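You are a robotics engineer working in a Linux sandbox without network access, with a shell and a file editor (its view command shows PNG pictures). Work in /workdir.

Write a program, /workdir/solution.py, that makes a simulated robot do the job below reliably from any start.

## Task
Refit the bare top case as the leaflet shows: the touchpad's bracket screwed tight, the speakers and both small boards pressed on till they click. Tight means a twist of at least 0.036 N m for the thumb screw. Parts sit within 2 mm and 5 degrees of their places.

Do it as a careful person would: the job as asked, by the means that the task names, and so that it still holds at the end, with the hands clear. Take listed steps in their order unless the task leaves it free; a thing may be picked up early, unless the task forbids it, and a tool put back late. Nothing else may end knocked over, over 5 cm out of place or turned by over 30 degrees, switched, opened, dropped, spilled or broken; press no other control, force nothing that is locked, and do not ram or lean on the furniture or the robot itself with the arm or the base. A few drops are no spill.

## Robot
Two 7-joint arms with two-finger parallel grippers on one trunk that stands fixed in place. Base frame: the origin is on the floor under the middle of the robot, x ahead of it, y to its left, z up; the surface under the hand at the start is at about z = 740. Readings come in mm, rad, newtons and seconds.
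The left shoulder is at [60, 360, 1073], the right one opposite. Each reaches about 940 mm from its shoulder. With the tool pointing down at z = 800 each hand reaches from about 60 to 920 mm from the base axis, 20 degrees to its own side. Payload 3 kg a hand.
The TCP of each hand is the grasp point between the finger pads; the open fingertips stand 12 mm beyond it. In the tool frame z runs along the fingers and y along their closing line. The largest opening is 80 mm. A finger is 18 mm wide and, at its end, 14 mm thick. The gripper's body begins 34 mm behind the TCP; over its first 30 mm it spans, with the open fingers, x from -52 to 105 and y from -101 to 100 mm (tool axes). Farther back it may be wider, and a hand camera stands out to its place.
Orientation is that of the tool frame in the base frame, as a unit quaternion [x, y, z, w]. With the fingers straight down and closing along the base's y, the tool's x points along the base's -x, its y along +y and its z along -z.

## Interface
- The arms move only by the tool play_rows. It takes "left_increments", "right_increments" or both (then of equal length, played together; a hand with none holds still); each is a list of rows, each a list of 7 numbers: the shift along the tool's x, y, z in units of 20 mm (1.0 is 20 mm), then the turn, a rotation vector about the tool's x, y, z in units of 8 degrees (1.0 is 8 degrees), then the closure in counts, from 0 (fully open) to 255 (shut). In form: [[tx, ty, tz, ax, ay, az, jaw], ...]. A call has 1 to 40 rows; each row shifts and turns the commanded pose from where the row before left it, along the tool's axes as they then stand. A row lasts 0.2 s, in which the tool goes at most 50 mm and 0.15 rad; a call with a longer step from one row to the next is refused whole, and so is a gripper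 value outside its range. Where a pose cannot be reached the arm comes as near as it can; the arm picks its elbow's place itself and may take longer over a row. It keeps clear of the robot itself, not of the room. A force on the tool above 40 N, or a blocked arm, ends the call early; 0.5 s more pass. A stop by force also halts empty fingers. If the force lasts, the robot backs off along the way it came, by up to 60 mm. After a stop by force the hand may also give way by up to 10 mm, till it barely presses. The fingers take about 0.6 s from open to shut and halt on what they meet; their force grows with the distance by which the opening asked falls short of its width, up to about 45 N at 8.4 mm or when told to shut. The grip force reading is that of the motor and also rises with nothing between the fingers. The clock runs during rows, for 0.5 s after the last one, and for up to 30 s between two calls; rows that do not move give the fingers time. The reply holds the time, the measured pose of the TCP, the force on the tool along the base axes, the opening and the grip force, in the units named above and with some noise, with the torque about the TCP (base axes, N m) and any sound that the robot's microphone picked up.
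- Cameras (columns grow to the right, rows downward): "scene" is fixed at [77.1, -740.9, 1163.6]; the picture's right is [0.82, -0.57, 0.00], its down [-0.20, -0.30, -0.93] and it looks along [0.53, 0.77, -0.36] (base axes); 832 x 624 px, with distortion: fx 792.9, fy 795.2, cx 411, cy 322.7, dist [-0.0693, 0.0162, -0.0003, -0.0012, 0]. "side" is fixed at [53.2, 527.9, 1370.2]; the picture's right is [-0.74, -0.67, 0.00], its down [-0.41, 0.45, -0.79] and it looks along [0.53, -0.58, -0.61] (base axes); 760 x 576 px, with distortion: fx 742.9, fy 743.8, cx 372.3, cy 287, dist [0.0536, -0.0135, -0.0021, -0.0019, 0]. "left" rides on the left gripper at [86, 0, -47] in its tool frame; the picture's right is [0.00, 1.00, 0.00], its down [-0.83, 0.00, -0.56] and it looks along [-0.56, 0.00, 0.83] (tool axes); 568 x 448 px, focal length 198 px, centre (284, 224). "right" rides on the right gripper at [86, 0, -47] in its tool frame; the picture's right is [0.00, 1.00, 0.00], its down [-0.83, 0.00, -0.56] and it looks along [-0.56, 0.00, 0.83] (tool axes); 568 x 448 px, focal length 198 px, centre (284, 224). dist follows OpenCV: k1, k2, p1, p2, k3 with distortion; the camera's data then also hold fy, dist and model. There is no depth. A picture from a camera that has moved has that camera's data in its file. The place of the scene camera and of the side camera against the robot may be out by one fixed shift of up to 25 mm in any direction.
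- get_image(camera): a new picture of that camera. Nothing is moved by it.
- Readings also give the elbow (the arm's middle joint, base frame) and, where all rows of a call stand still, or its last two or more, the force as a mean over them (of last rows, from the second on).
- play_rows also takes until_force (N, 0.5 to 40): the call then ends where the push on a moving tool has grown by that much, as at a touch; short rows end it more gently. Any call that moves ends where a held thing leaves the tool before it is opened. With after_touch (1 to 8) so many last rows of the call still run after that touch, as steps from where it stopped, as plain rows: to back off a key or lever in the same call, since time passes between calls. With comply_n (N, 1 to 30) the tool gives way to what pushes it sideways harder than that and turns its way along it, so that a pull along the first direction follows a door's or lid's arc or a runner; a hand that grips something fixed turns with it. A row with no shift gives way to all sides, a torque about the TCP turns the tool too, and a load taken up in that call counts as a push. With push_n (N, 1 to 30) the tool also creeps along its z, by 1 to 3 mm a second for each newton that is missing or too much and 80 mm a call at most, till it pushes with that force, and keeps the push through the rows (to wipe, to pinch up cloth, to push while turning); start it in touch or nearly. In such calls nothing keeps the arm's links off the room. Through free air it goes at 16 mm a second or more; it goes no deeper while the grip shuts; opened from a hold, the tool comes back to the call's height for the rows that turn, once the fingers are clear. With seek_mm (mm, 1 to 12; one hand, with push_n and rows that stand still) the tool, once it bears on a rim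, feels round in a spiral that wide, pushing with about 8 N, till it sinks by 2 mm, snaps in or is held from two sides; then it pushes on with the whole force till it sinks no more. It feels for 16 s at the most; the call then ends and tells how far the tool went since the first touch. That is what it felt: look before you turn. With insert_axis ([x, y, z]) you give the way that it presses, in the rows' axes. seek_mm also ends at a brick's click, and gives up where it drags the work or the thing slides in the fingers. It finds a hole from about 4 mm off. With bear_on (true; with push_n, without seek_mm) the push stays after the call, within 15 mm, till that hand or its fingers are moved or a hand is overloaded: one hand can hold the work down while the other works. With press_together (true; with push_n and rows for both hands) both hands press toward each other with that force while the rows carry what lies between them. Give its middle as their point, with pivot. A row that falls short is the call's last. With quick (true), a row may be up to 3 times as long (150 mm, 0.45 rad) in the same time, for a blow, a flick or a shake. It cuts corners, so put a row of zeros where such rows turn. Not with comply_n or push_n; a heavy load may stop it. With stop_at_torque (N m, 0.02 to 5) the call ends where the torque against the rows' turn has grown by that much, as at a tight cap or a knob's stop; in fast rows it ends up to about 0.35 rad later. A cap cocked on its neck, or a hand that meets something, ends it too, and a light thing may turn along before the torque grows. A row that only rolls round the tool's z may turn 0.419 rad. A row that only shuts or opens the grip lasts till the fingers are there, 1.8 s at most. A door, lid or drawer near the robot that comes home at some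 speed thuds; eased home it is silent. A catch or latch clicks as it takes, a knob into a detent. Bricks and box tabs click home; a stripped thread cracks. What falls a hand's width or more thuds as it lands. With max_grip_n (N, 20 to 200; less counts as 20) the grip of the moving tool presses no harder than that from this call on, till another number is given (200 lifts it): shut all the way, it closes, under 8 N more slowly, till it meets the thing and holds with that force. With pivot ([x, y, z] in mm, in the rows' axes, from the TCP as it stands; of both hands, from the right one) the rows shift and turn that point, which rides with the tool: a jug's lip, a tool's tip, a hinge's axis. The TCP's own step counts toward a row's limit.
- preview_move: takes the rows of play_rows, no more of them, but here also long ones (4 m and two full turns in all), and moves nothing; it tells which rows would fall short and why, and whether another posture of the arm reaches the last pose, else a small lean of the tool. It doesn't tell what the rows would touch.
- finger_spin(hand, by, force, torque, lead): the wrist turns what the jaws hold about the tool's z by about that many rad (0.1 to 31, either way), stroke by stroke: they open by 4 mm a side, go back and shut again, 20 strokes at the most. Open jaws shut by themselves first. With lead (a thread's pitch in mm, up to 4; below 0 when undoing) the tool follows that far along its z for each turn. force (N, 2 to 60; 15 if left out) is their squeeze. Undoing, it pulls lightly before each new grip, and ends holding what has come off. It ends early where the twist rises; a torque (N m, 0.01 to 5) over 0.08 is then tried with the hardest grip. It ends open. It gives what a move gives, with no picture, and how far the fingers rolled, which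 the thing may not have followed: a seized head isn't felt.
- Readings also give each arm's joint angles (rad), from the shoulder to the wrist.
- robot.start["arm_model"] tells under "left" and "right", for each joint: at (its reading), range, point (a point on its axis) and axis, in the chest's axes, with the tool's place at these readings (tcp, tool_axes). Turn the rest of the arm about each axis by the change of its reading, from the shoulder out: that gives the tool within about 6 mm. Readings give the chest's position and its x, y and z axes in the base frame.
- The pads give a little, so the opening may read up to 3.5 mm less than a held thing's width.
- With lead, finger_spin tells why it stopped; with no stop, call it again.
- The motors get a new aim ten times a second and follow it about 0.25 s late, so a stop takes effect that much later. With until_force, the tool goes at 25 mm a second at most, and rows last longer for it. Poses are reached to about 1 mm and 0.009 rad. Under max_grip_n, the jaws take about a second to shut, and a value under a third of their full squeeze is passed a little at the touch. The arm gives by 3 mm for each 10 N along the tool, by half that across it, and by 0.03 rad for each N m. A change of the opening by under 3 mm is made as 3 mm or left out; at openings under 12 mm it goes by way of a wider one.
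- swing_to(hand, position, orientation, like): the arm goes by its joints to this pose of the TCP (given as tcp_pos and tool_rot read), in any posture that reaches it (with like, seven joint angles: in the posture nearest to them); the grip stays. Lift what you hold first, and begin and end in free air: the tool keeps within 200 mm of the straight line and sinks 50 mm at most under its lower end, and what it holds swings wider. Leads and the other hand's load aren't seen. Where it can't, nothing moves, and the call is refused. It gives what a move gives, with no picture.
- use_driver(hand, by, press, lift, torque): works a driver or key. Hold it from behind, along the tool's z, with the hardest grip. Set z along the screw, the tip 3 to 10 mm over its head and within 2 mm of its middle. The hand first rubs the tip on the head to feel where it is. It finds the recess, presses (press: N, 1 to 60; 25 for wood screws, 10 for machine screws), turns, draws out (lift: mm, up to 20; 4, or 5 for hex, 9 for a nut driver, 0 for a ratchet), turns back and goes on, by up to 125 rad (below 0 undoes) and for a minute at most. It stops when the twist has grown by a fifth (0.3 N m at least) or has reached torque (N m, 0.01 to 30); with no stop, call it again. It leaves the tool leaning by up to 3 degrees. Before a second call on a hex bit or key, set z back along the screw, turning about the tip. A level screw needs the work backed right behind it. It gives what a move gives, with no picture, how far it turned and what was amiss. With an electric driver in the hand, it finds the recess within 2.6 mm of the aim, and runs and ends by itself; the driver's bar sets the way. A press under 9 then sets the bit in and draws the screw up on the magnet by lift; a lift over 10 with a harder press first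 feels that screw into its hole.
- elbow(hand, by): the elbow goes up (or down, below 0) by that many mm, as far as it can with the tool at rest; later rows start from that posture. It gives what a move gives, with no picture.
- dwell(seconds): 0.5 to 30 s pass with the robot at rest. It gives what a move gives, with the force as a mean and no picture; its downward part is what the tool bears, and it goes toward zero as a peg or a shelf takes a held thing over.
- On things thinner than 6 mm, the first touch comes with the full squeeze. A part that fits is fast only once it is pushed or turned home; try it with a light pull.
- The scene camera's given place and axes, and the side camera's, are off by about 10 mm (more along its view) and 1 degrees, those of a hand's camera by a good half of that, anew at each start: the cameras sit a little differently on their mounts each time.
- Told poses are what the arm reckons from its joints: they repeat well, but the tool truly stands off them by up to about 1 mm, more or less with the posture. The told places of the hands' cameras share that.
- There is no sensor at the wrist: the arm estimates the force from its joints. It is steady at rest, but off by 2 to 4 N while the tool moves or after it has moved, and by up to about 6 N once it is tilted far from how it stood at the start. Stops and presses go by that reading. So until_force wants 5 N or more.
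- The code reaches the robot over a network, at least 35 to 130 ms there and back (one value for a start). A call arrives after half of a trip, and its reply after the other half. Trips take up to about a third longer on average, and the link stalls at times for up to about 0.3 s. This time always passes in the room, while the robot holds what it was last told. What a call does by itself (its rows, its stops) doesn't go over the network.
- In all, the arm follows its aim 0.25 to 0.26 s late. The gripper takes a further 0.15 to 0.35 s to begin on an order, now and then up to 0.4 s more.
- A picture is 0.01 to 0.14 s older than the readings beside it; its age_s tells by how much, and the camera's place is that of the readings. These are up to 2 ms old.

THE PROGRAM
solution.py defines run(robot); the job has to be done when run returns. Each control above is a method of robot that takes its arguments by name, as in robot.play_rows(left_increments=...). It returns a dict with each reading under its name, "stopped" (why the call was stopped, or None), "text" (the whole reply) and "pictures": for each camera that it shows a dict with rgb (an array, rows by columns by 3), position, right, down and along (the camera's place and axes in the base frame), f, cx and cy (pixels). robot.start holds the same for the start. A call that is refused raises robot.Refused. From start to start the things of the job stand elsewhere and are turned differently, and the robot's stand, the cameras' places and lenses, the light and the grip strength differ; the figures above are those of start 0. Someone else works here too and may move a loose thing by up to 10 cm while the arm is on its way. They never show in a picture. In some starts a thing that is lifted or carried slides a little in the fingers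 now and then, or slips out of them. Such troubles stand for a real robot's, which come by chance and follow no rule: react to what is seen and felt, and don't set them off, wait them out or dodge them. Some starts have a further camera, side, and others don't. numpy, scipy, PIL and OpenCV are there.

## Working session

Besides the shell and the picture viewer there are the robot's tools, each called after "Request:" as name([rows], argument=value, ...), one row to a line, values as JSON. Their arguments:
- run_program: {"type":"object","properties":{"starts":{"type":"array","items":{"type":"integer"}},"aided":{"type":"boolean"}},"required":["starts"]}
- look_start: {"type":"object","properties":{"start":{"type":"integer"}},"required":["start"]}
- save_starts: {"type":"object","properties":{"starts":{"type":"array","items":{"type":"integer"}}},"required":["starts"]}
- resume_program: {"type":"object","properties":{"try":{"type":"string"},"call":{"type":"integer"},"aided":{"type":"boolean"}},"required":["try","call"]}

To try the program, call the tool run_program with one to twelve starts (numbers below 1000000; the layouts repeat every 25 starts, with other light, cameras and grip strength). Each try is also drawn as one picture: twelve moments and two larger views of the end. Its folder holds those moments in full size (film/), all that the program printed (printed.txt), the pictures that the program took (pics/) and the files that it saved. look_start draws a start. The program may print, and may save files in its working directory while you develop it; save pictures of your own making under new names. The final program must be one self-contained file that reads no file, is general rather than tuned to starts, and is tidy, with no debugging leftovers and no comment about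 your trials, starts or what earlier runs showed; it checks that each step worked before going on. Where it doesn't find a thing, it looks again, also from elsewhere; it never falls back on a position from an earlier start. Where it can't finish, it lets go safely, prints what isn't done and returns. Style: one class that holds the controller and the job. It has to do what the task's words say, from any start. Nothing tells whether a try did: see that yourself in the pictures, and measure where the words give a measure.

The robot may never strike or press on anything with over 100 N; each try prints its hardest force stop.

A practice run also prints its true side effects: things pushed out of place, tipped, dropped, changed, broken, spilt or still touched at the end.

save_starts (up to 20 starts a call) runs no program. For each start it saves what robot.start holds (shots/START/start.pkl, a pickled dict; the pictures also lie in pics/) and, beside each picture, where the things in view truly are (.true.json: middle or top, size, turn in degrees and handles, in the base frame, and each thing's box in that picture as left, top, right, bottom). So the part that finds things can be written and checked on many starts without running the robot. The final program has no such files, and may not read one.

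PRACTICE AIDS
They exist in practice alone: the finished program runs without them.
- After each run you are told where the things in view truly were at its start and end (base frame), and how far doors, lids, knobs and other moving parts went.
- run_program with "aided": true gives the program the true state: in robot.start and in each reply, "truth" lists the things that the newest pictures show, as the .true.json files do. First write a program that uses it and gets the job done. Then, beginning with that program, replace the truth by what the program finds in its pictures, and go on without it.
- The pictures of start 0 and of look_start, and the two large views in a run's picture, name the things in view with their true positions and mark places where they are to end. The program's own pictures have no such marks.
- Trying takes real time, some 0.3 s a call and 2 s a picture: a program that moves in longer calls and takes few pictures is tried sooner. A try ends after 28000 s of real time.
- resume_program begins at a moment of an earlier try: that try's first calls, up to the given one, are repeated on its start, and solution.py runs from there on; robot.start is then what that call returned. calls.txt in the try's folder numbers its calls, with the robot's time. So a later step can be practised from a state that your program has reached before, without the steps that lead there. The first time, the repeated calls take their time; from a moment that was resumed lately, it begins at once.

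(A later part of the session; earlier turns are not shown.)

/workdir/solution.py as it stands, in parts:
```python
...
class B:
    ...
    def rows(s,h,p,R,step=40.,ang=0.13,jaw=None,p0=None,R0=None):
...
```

View /workdir/pics/a.png

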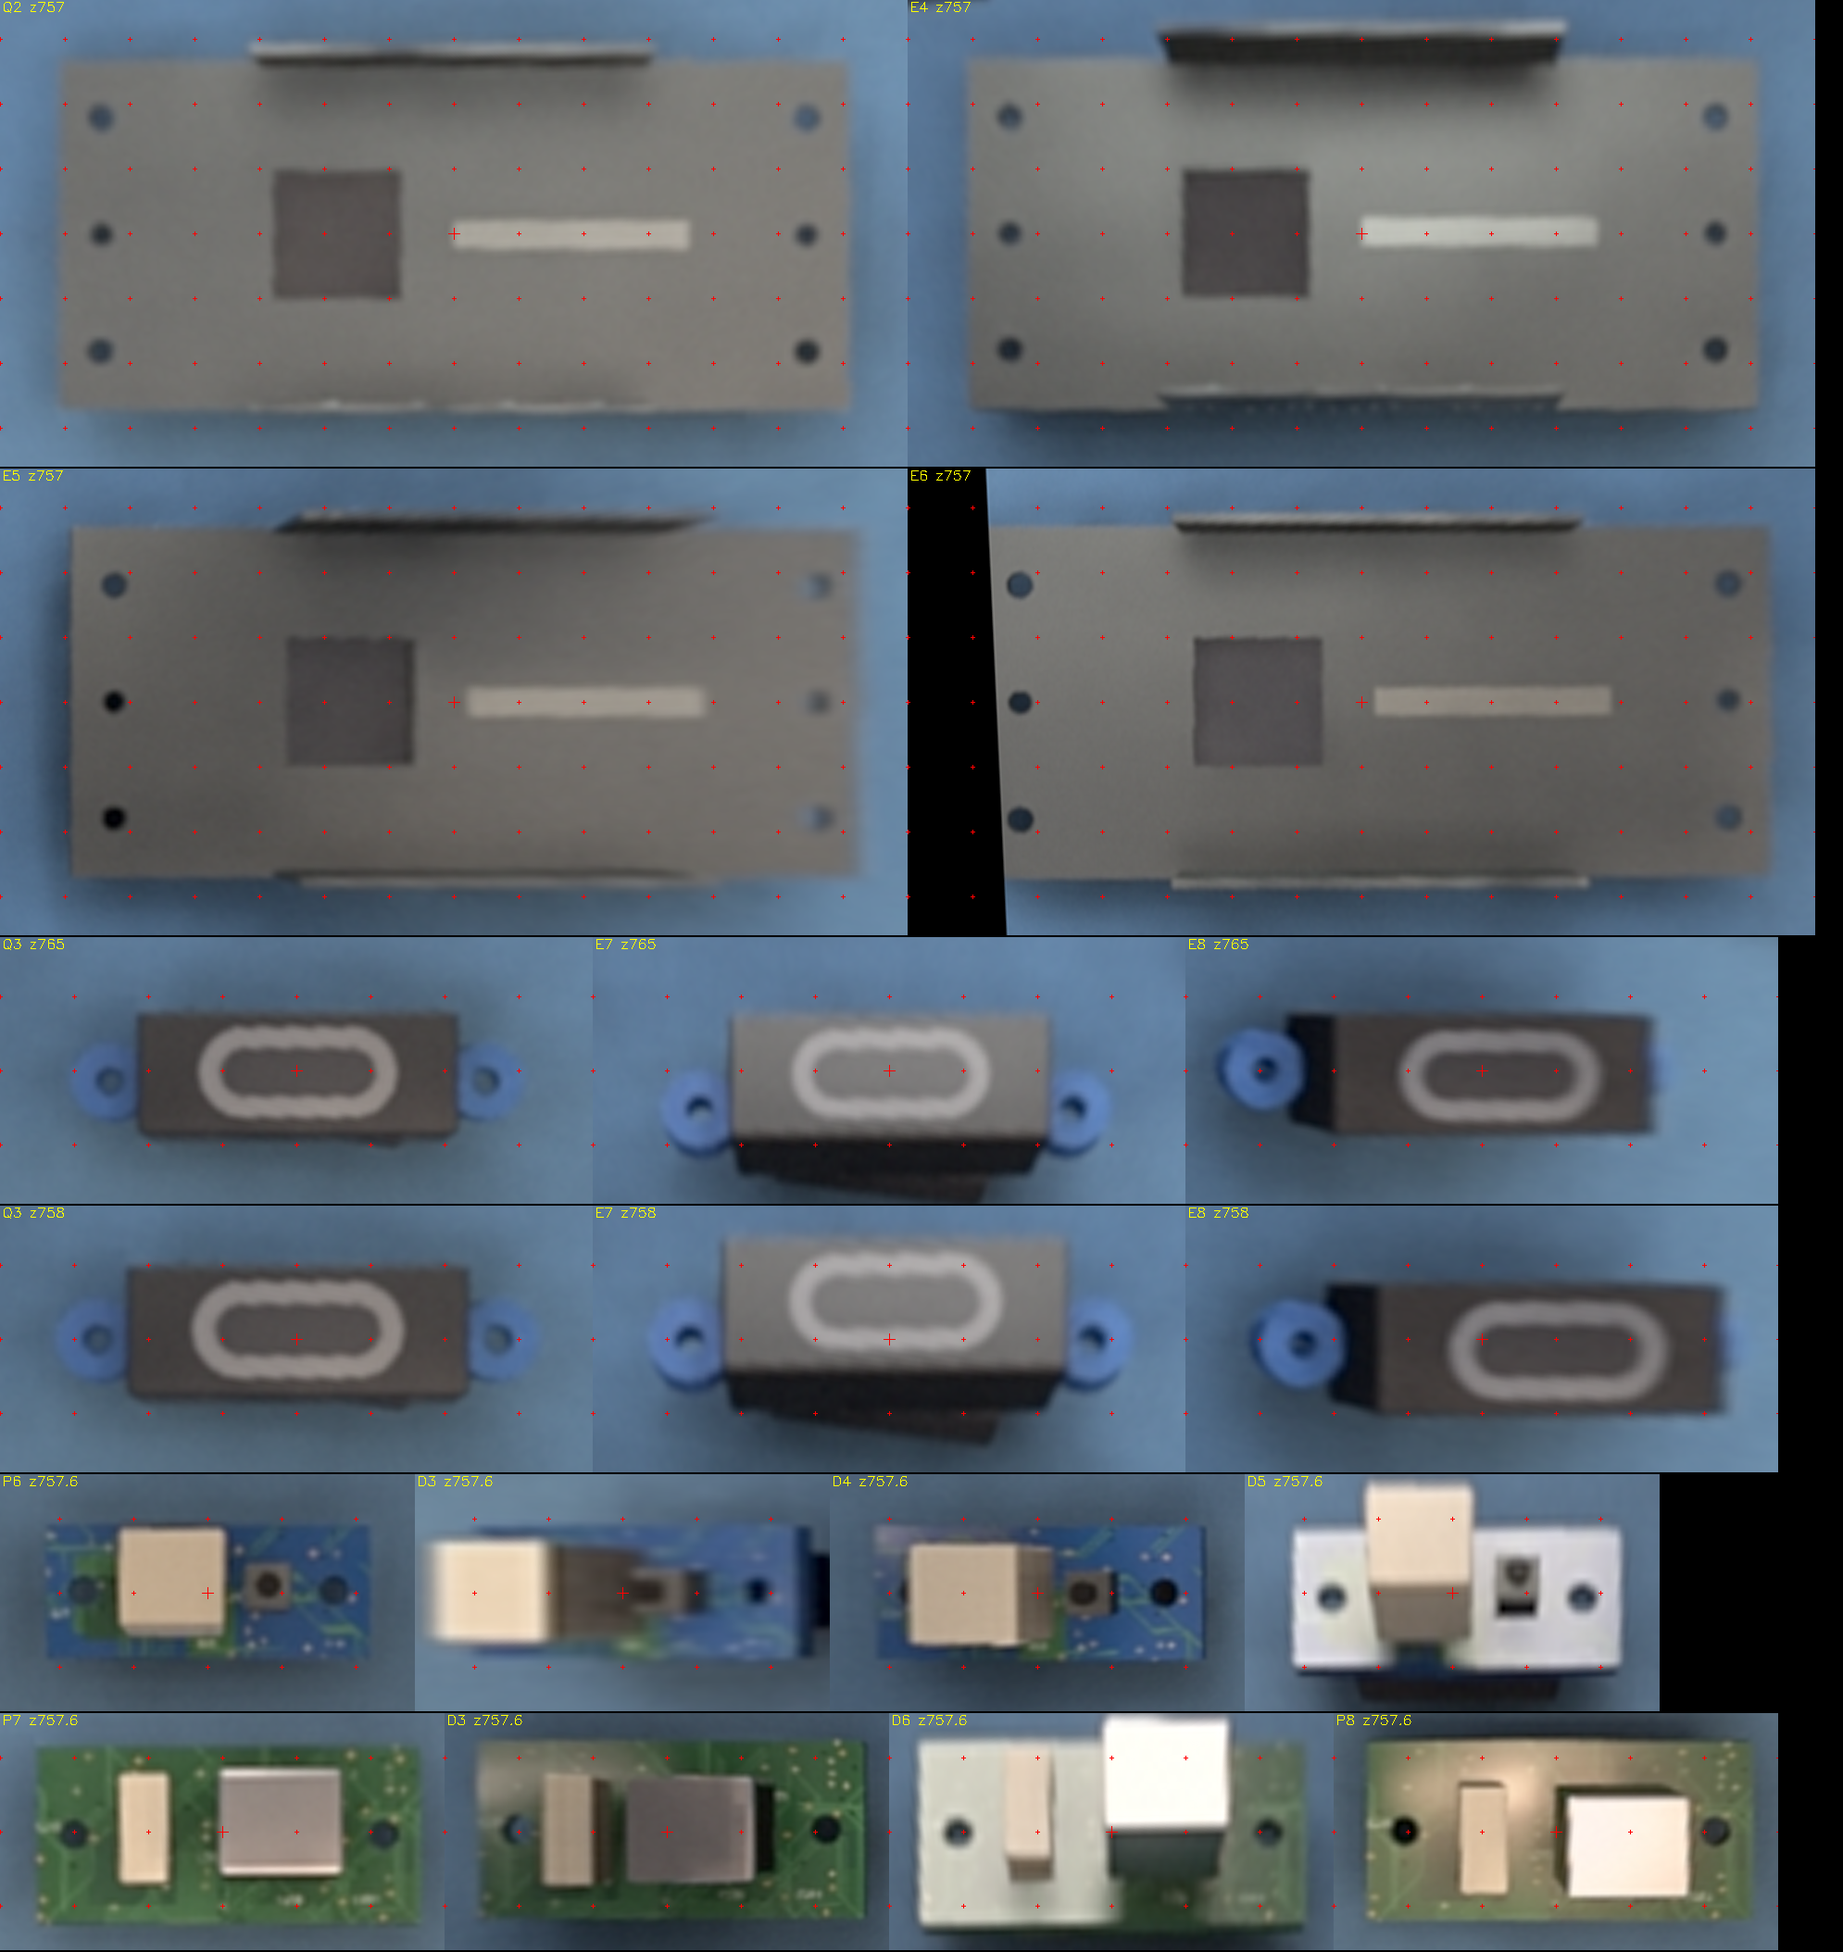

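View /workdir/pics/b.png

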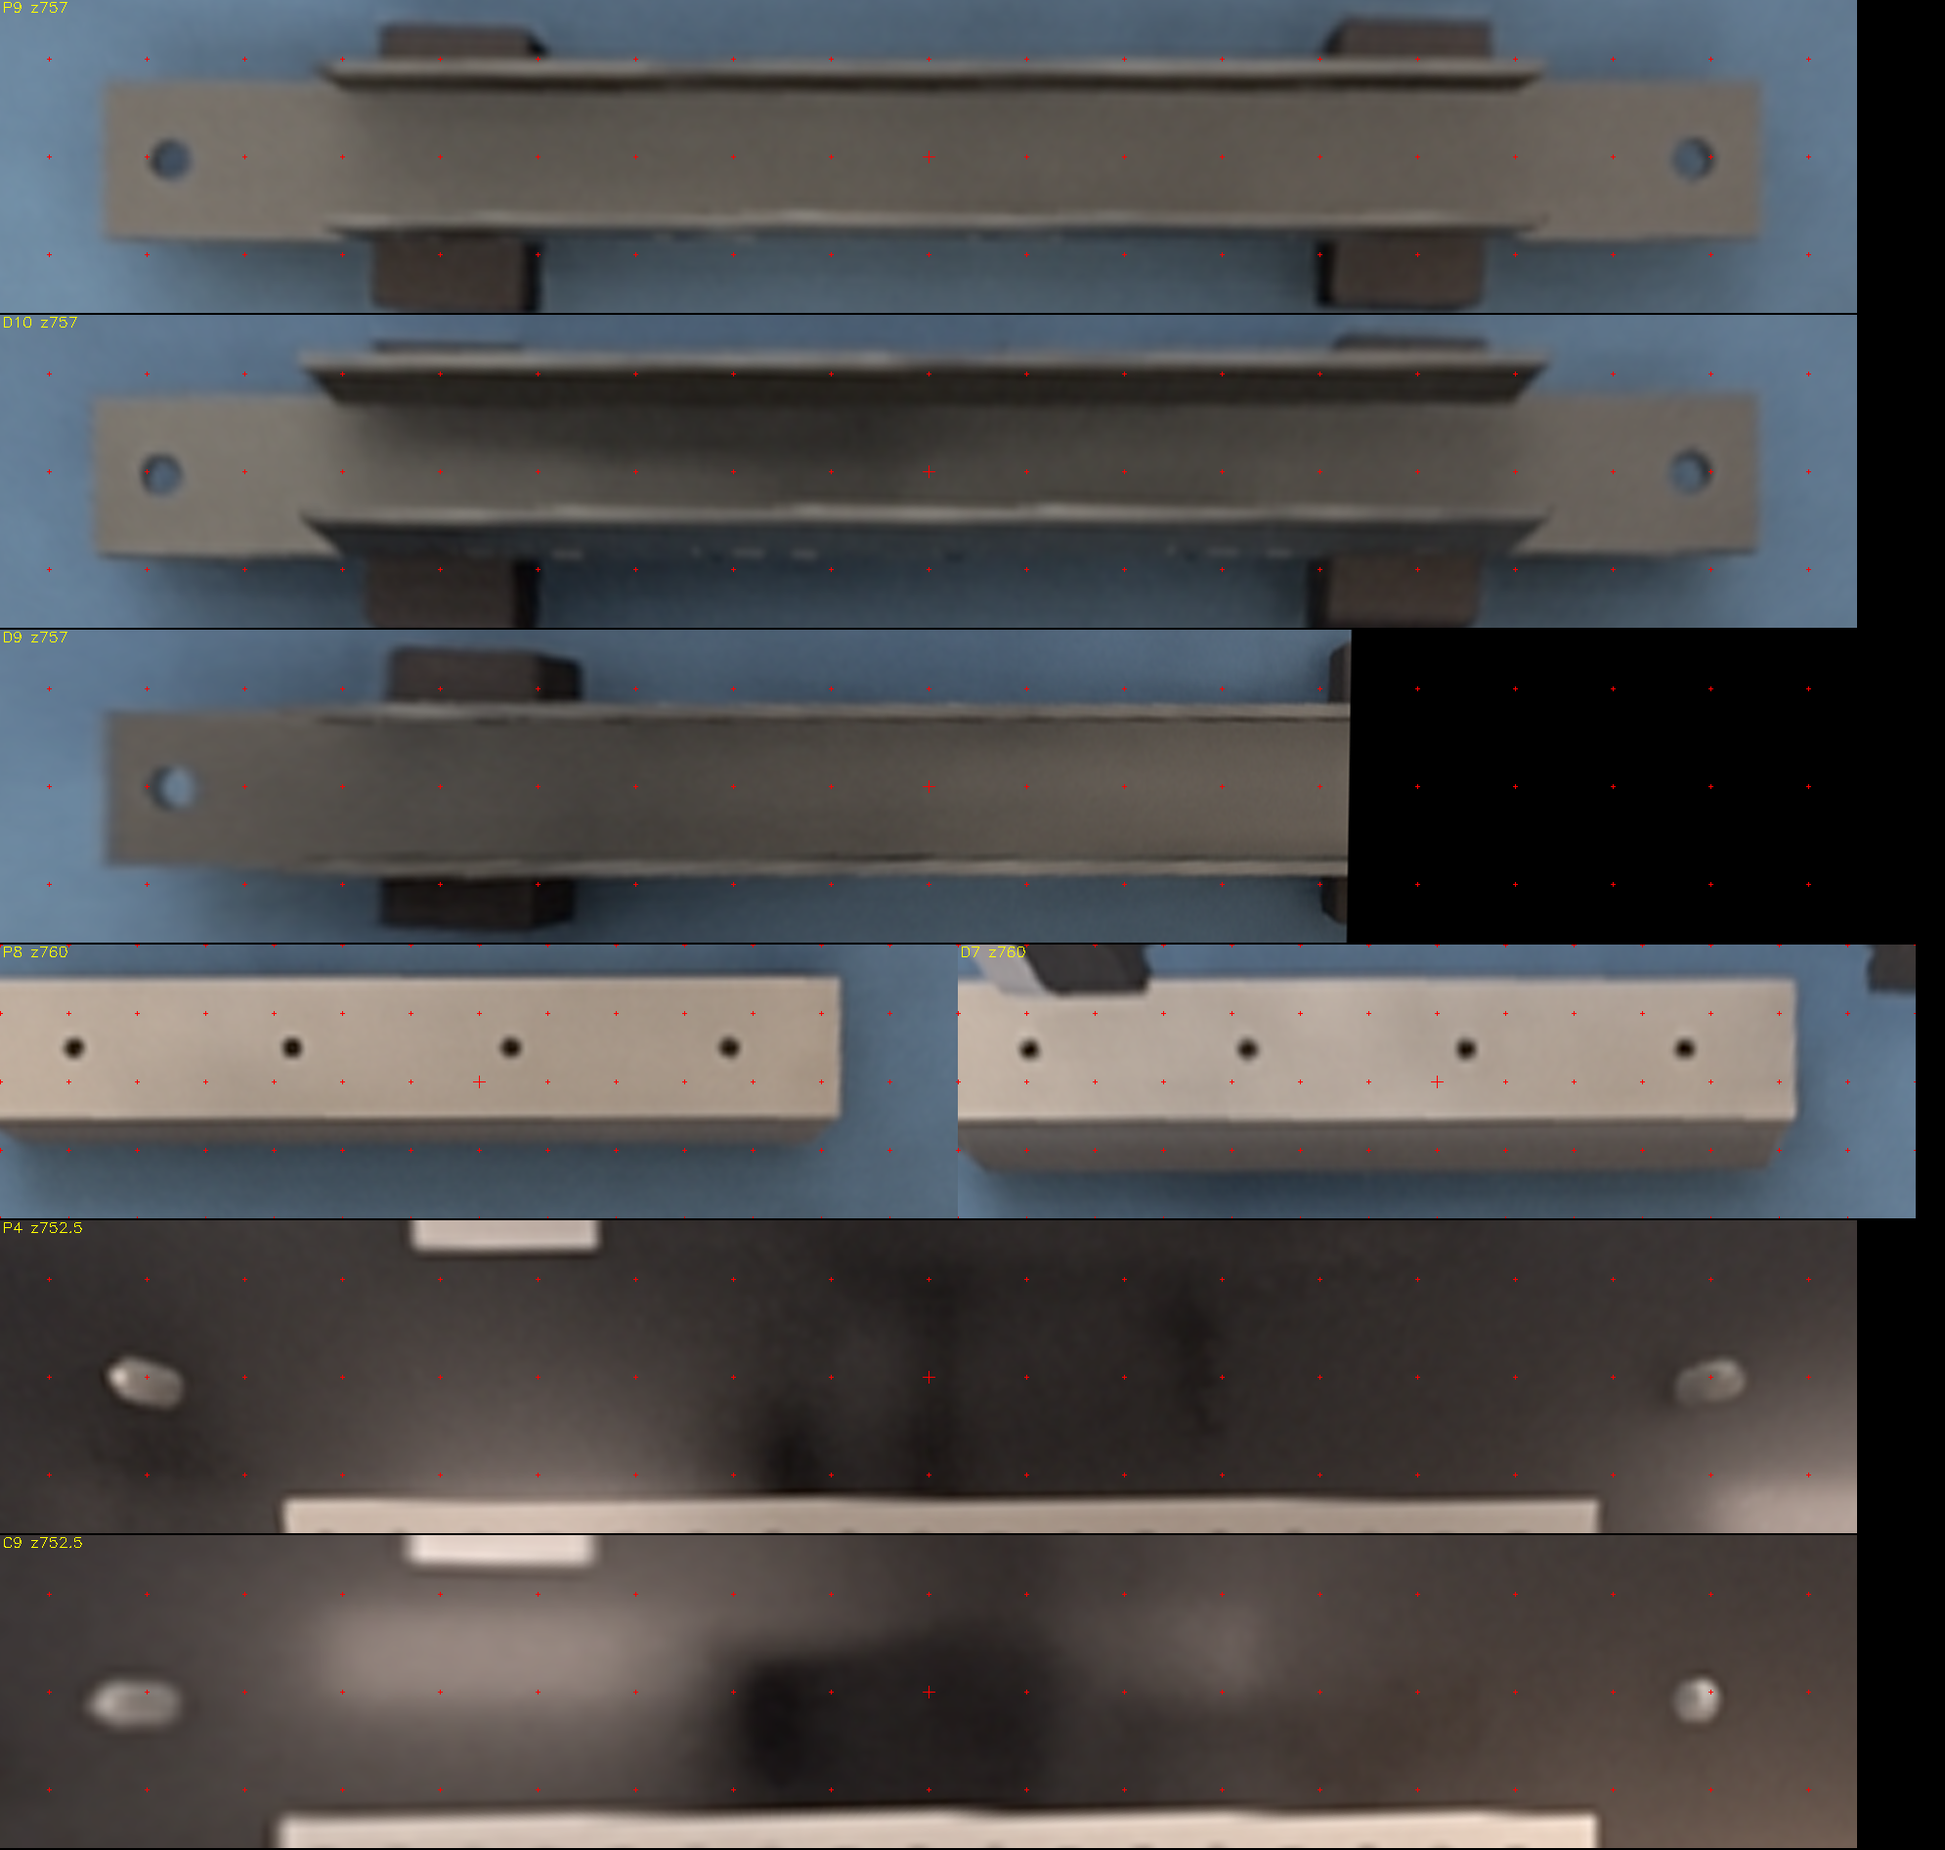

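View /workdir/pics/c.png

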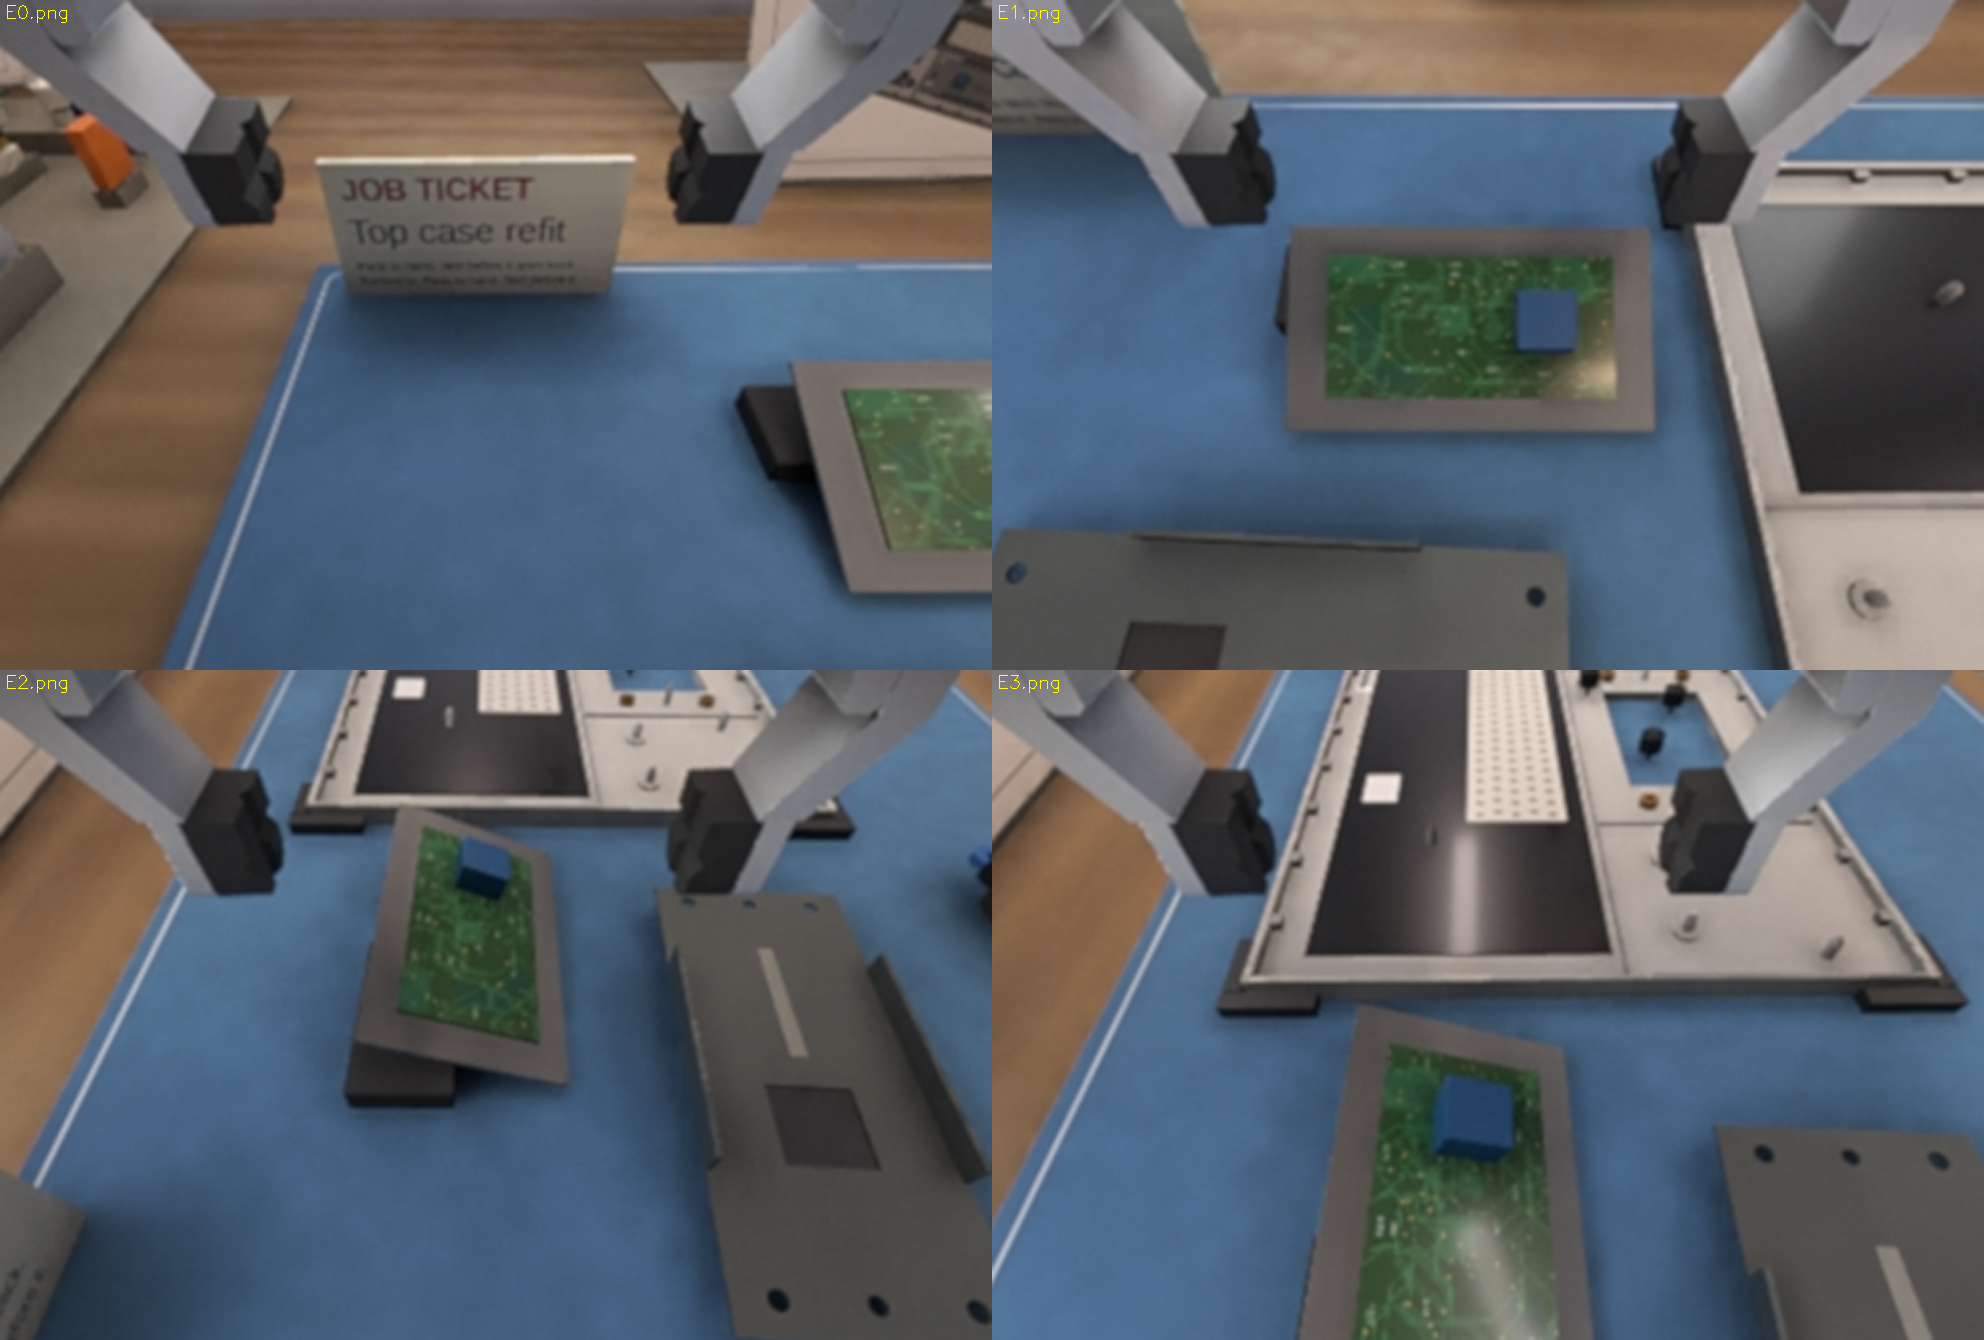

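```bash
cd /workdir; cat > dev/e4.py <<'E'
import math, pickle, time
import numpy as np, cv2
from scipy.spatial.transform import Rotation
SIDE={'left':1,'right':-1}
CAM=np.array([86.,0,-47])
def turn(*v): return Rotation.from_rotvec(np.radians(v)).as_matrix()
def frame(p,R=np.eye(3)):
    T=np.eye(4); T[:3,:3]=R; T[:3,3]=p; return T
DOWN=np.diag([-1.,1,-1])
def tool(yaw,lean=0): return turn(0,0,yaw)@turn(0,lean,0)@DOWN
def split(h,T):
    q=Rotation.from_matrix(T[:3,:3]@DOWN).as_quat()
    yaw=math.degrees(2*math.atan2(q[2],q[3]))
    mid=math.degrees(math.atan2(T[1,3]-360*SIDE[h],T[0,3]-60))-45*SIDE[h]
    yaw=mid+(yaw-mid+180)%360-180
    return yaw,Rotation.from_matrix(turn(0,0,-yaw)@T[:3,:3]@DOWN).as_rotvec(degrees=True),yaw-mid
def stretch(h,T):
    d=T[:3,3]-207*T[:3,2]-[60,360*SIDE[h],1073]; a=d@T[:3,2]
    return math.hypot(a,np.linalg.norm(d-a*T[:3,2])-88)
class B:
    def __init__(s,robot):
        s.r=robot; s.last=robot.start; s.cmd={h:s.told(h) for h in SIDE}; s.jaw={h:0 for h in SIDE}; s.log=[]
    def told(s,h): return frame(s.last[h+'_tcp_pos'],Rotation.from_quat(s.last[h+'_tool_rot']).as_matrix())
    def need(s,h,A,B):
        ya,ta,_=split(h,A); yb,tb,_=split(h,B)
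        return max(np.linalg.norm(B[:3,3]-A[:3,3])/45,math.hypot(yb-ya,np.linalg.norm(tb-ta))/7.8)
    def path(s,h,A,B,us):
        ya,ta,_=split(h,A); yb,tb,_=split(h,B)
        return [frame(A[:3,3]+u*(B[:3,3]-A[:3,3]),turn(0,0,ya+u*(yb-ya))@turn(*(ta+u*(tb-ta)))@DOWN) for u in us]
    def go(s,**goal):
        n=max(1,math.ceil(max(s.need(h,s.cmd[h],T) for h,T in goal.items())+0.3))
        us=[*(np.arange(1,n+1)/(n+0.3)),1]; rows={}
        for h,T in goal.items():
            A=s.cmd[h]; rows[h]=[]
            for Q in s.path(h,A,T,us):
                D=np.linalg.inv(A)@Q; A=Q
                rows[h].append([*map(float,D[:3,3]/20),*map(float,Rotation.from_matrix(D[:3,:3]).as_rotvec(degrees=True)/8),s.jaw[h]])
            s.cmd[h]=T
        for i in range(0,len(us),40):
            s.last=s.r.play_rows(**{h+'_increments':r[i:i+40] for h,r in rows.items()})
        for h,T in goal.items():
            M=s.told(h); e=M[:3,3]-T[:3,3]; er=Rotation.from_matrix(M[:3,:3]@T[:3,:3].T).as_rotvec(degrees=True)
            print(h,np.round(T[:3,3]),'rel yaw',round(split(h,T)[2]),'stretch',round(stretch(h,T)),'err',np.round(e,1),np.round(er,1),s.last[h+'_joint angles'],s.last['t'],s.last['stopped'])
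            if s.last['stopped'] or np.linalg.norm(e)>3: s.cmd[h]=M
    def pic(s,h,name):
        r=s.r.get_image(camera=h); p=r['pictures'][h]
        pickle.dump({'pictures':{h:p},'told':s.told(h),'joints':s.last[h+'_joint angles'],'width':s.last[h+'_grip_width'],'truth':r.get('truth')},open(name+'.pkl','wb'))
def run(robot):
    b=B(robot); tr=robot.start['truth']
    board=[t for t in tr if t['name']=='steel bracket'][0]['centre']; C=np.array([board[0]+45,board[1]-250,752.])
    def cam(p,yaw,lean):
        R=tool(yaw,lean); return frame(C+p-R@CAM,R)
    park={h:frame([400,430*SIDE[h],980],tool(-20*SIDE[h])) for h in SIDE}
    b.go(left=cam([-110,290,220],0,15),right=cam([-110,-290,220],0,15)); b.pic('left','S_left'); b.pic('right','S_right')
    for h,o in(('right','left'),('left','right')):
        sd=SIDE[h]
        b.go(**{h:cam([-130,20*sd,200],0,15),o:park[o]}); b.pic(h,f'K0_{h}')
        for i,yaw in enumerate((0,-60*sd,-120*sd)):
            b.go(**{h:frame(C+[-50,0,75],tool(yaw,0))}); b.pic(h,f'K{i+1}_{h}')
        b.go(**{h:frame(C+[-50,50*sd,50],tool(-90*sd,-15))}); b.pic(h,f'K4_{h}')
        k=0
        for t in tr:
            if t['name'] not in('thumb screw','touchpad'): continue
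            k+=1; p=np.array(t['centre'])
            if (p[1]>C[1]+30)!=(h=='left') and t['name']!='touchpad': continue
            if t['name']=='touchpad' and h!='left': continue
            yaw=math.degrees(math.atan2(p[1]-360*sd,p[0]-60))
            far=p[0]>C[0]+40 or math.hypot(p[1]-360*sd,p[0]-60)>690
            z=60 if t['name']=='touchpad' else 40
            R=tool(yaw+(-70*sd if far else 0),0)
            for j,(d,R) in enumerate(((60 if not far else 40,R),(0,R))):
                T=frame(p+[0,0,z]-d*R[:,0],R)
                while stretch(h,T)>708: T[:2,3]-=5*np.array([math.cos(math.radians(yaw)),math.sin(math.radians(yaw))])
                if j==0 and np.linalg.norm(T[:3,3]-b.cmd[h][:3,3])>150: U=T.copy(); U[2,3]+=40; b.go(**{h:U})
                b.go(**{h:T}); b.pic(h,f'O{k}_{j}')
        U=b.cmd[h].copy(); U[2,3]+=60; b.go(**{h:U})
E
cp dev/e4.py solution.py
```

```text
(no output)
```

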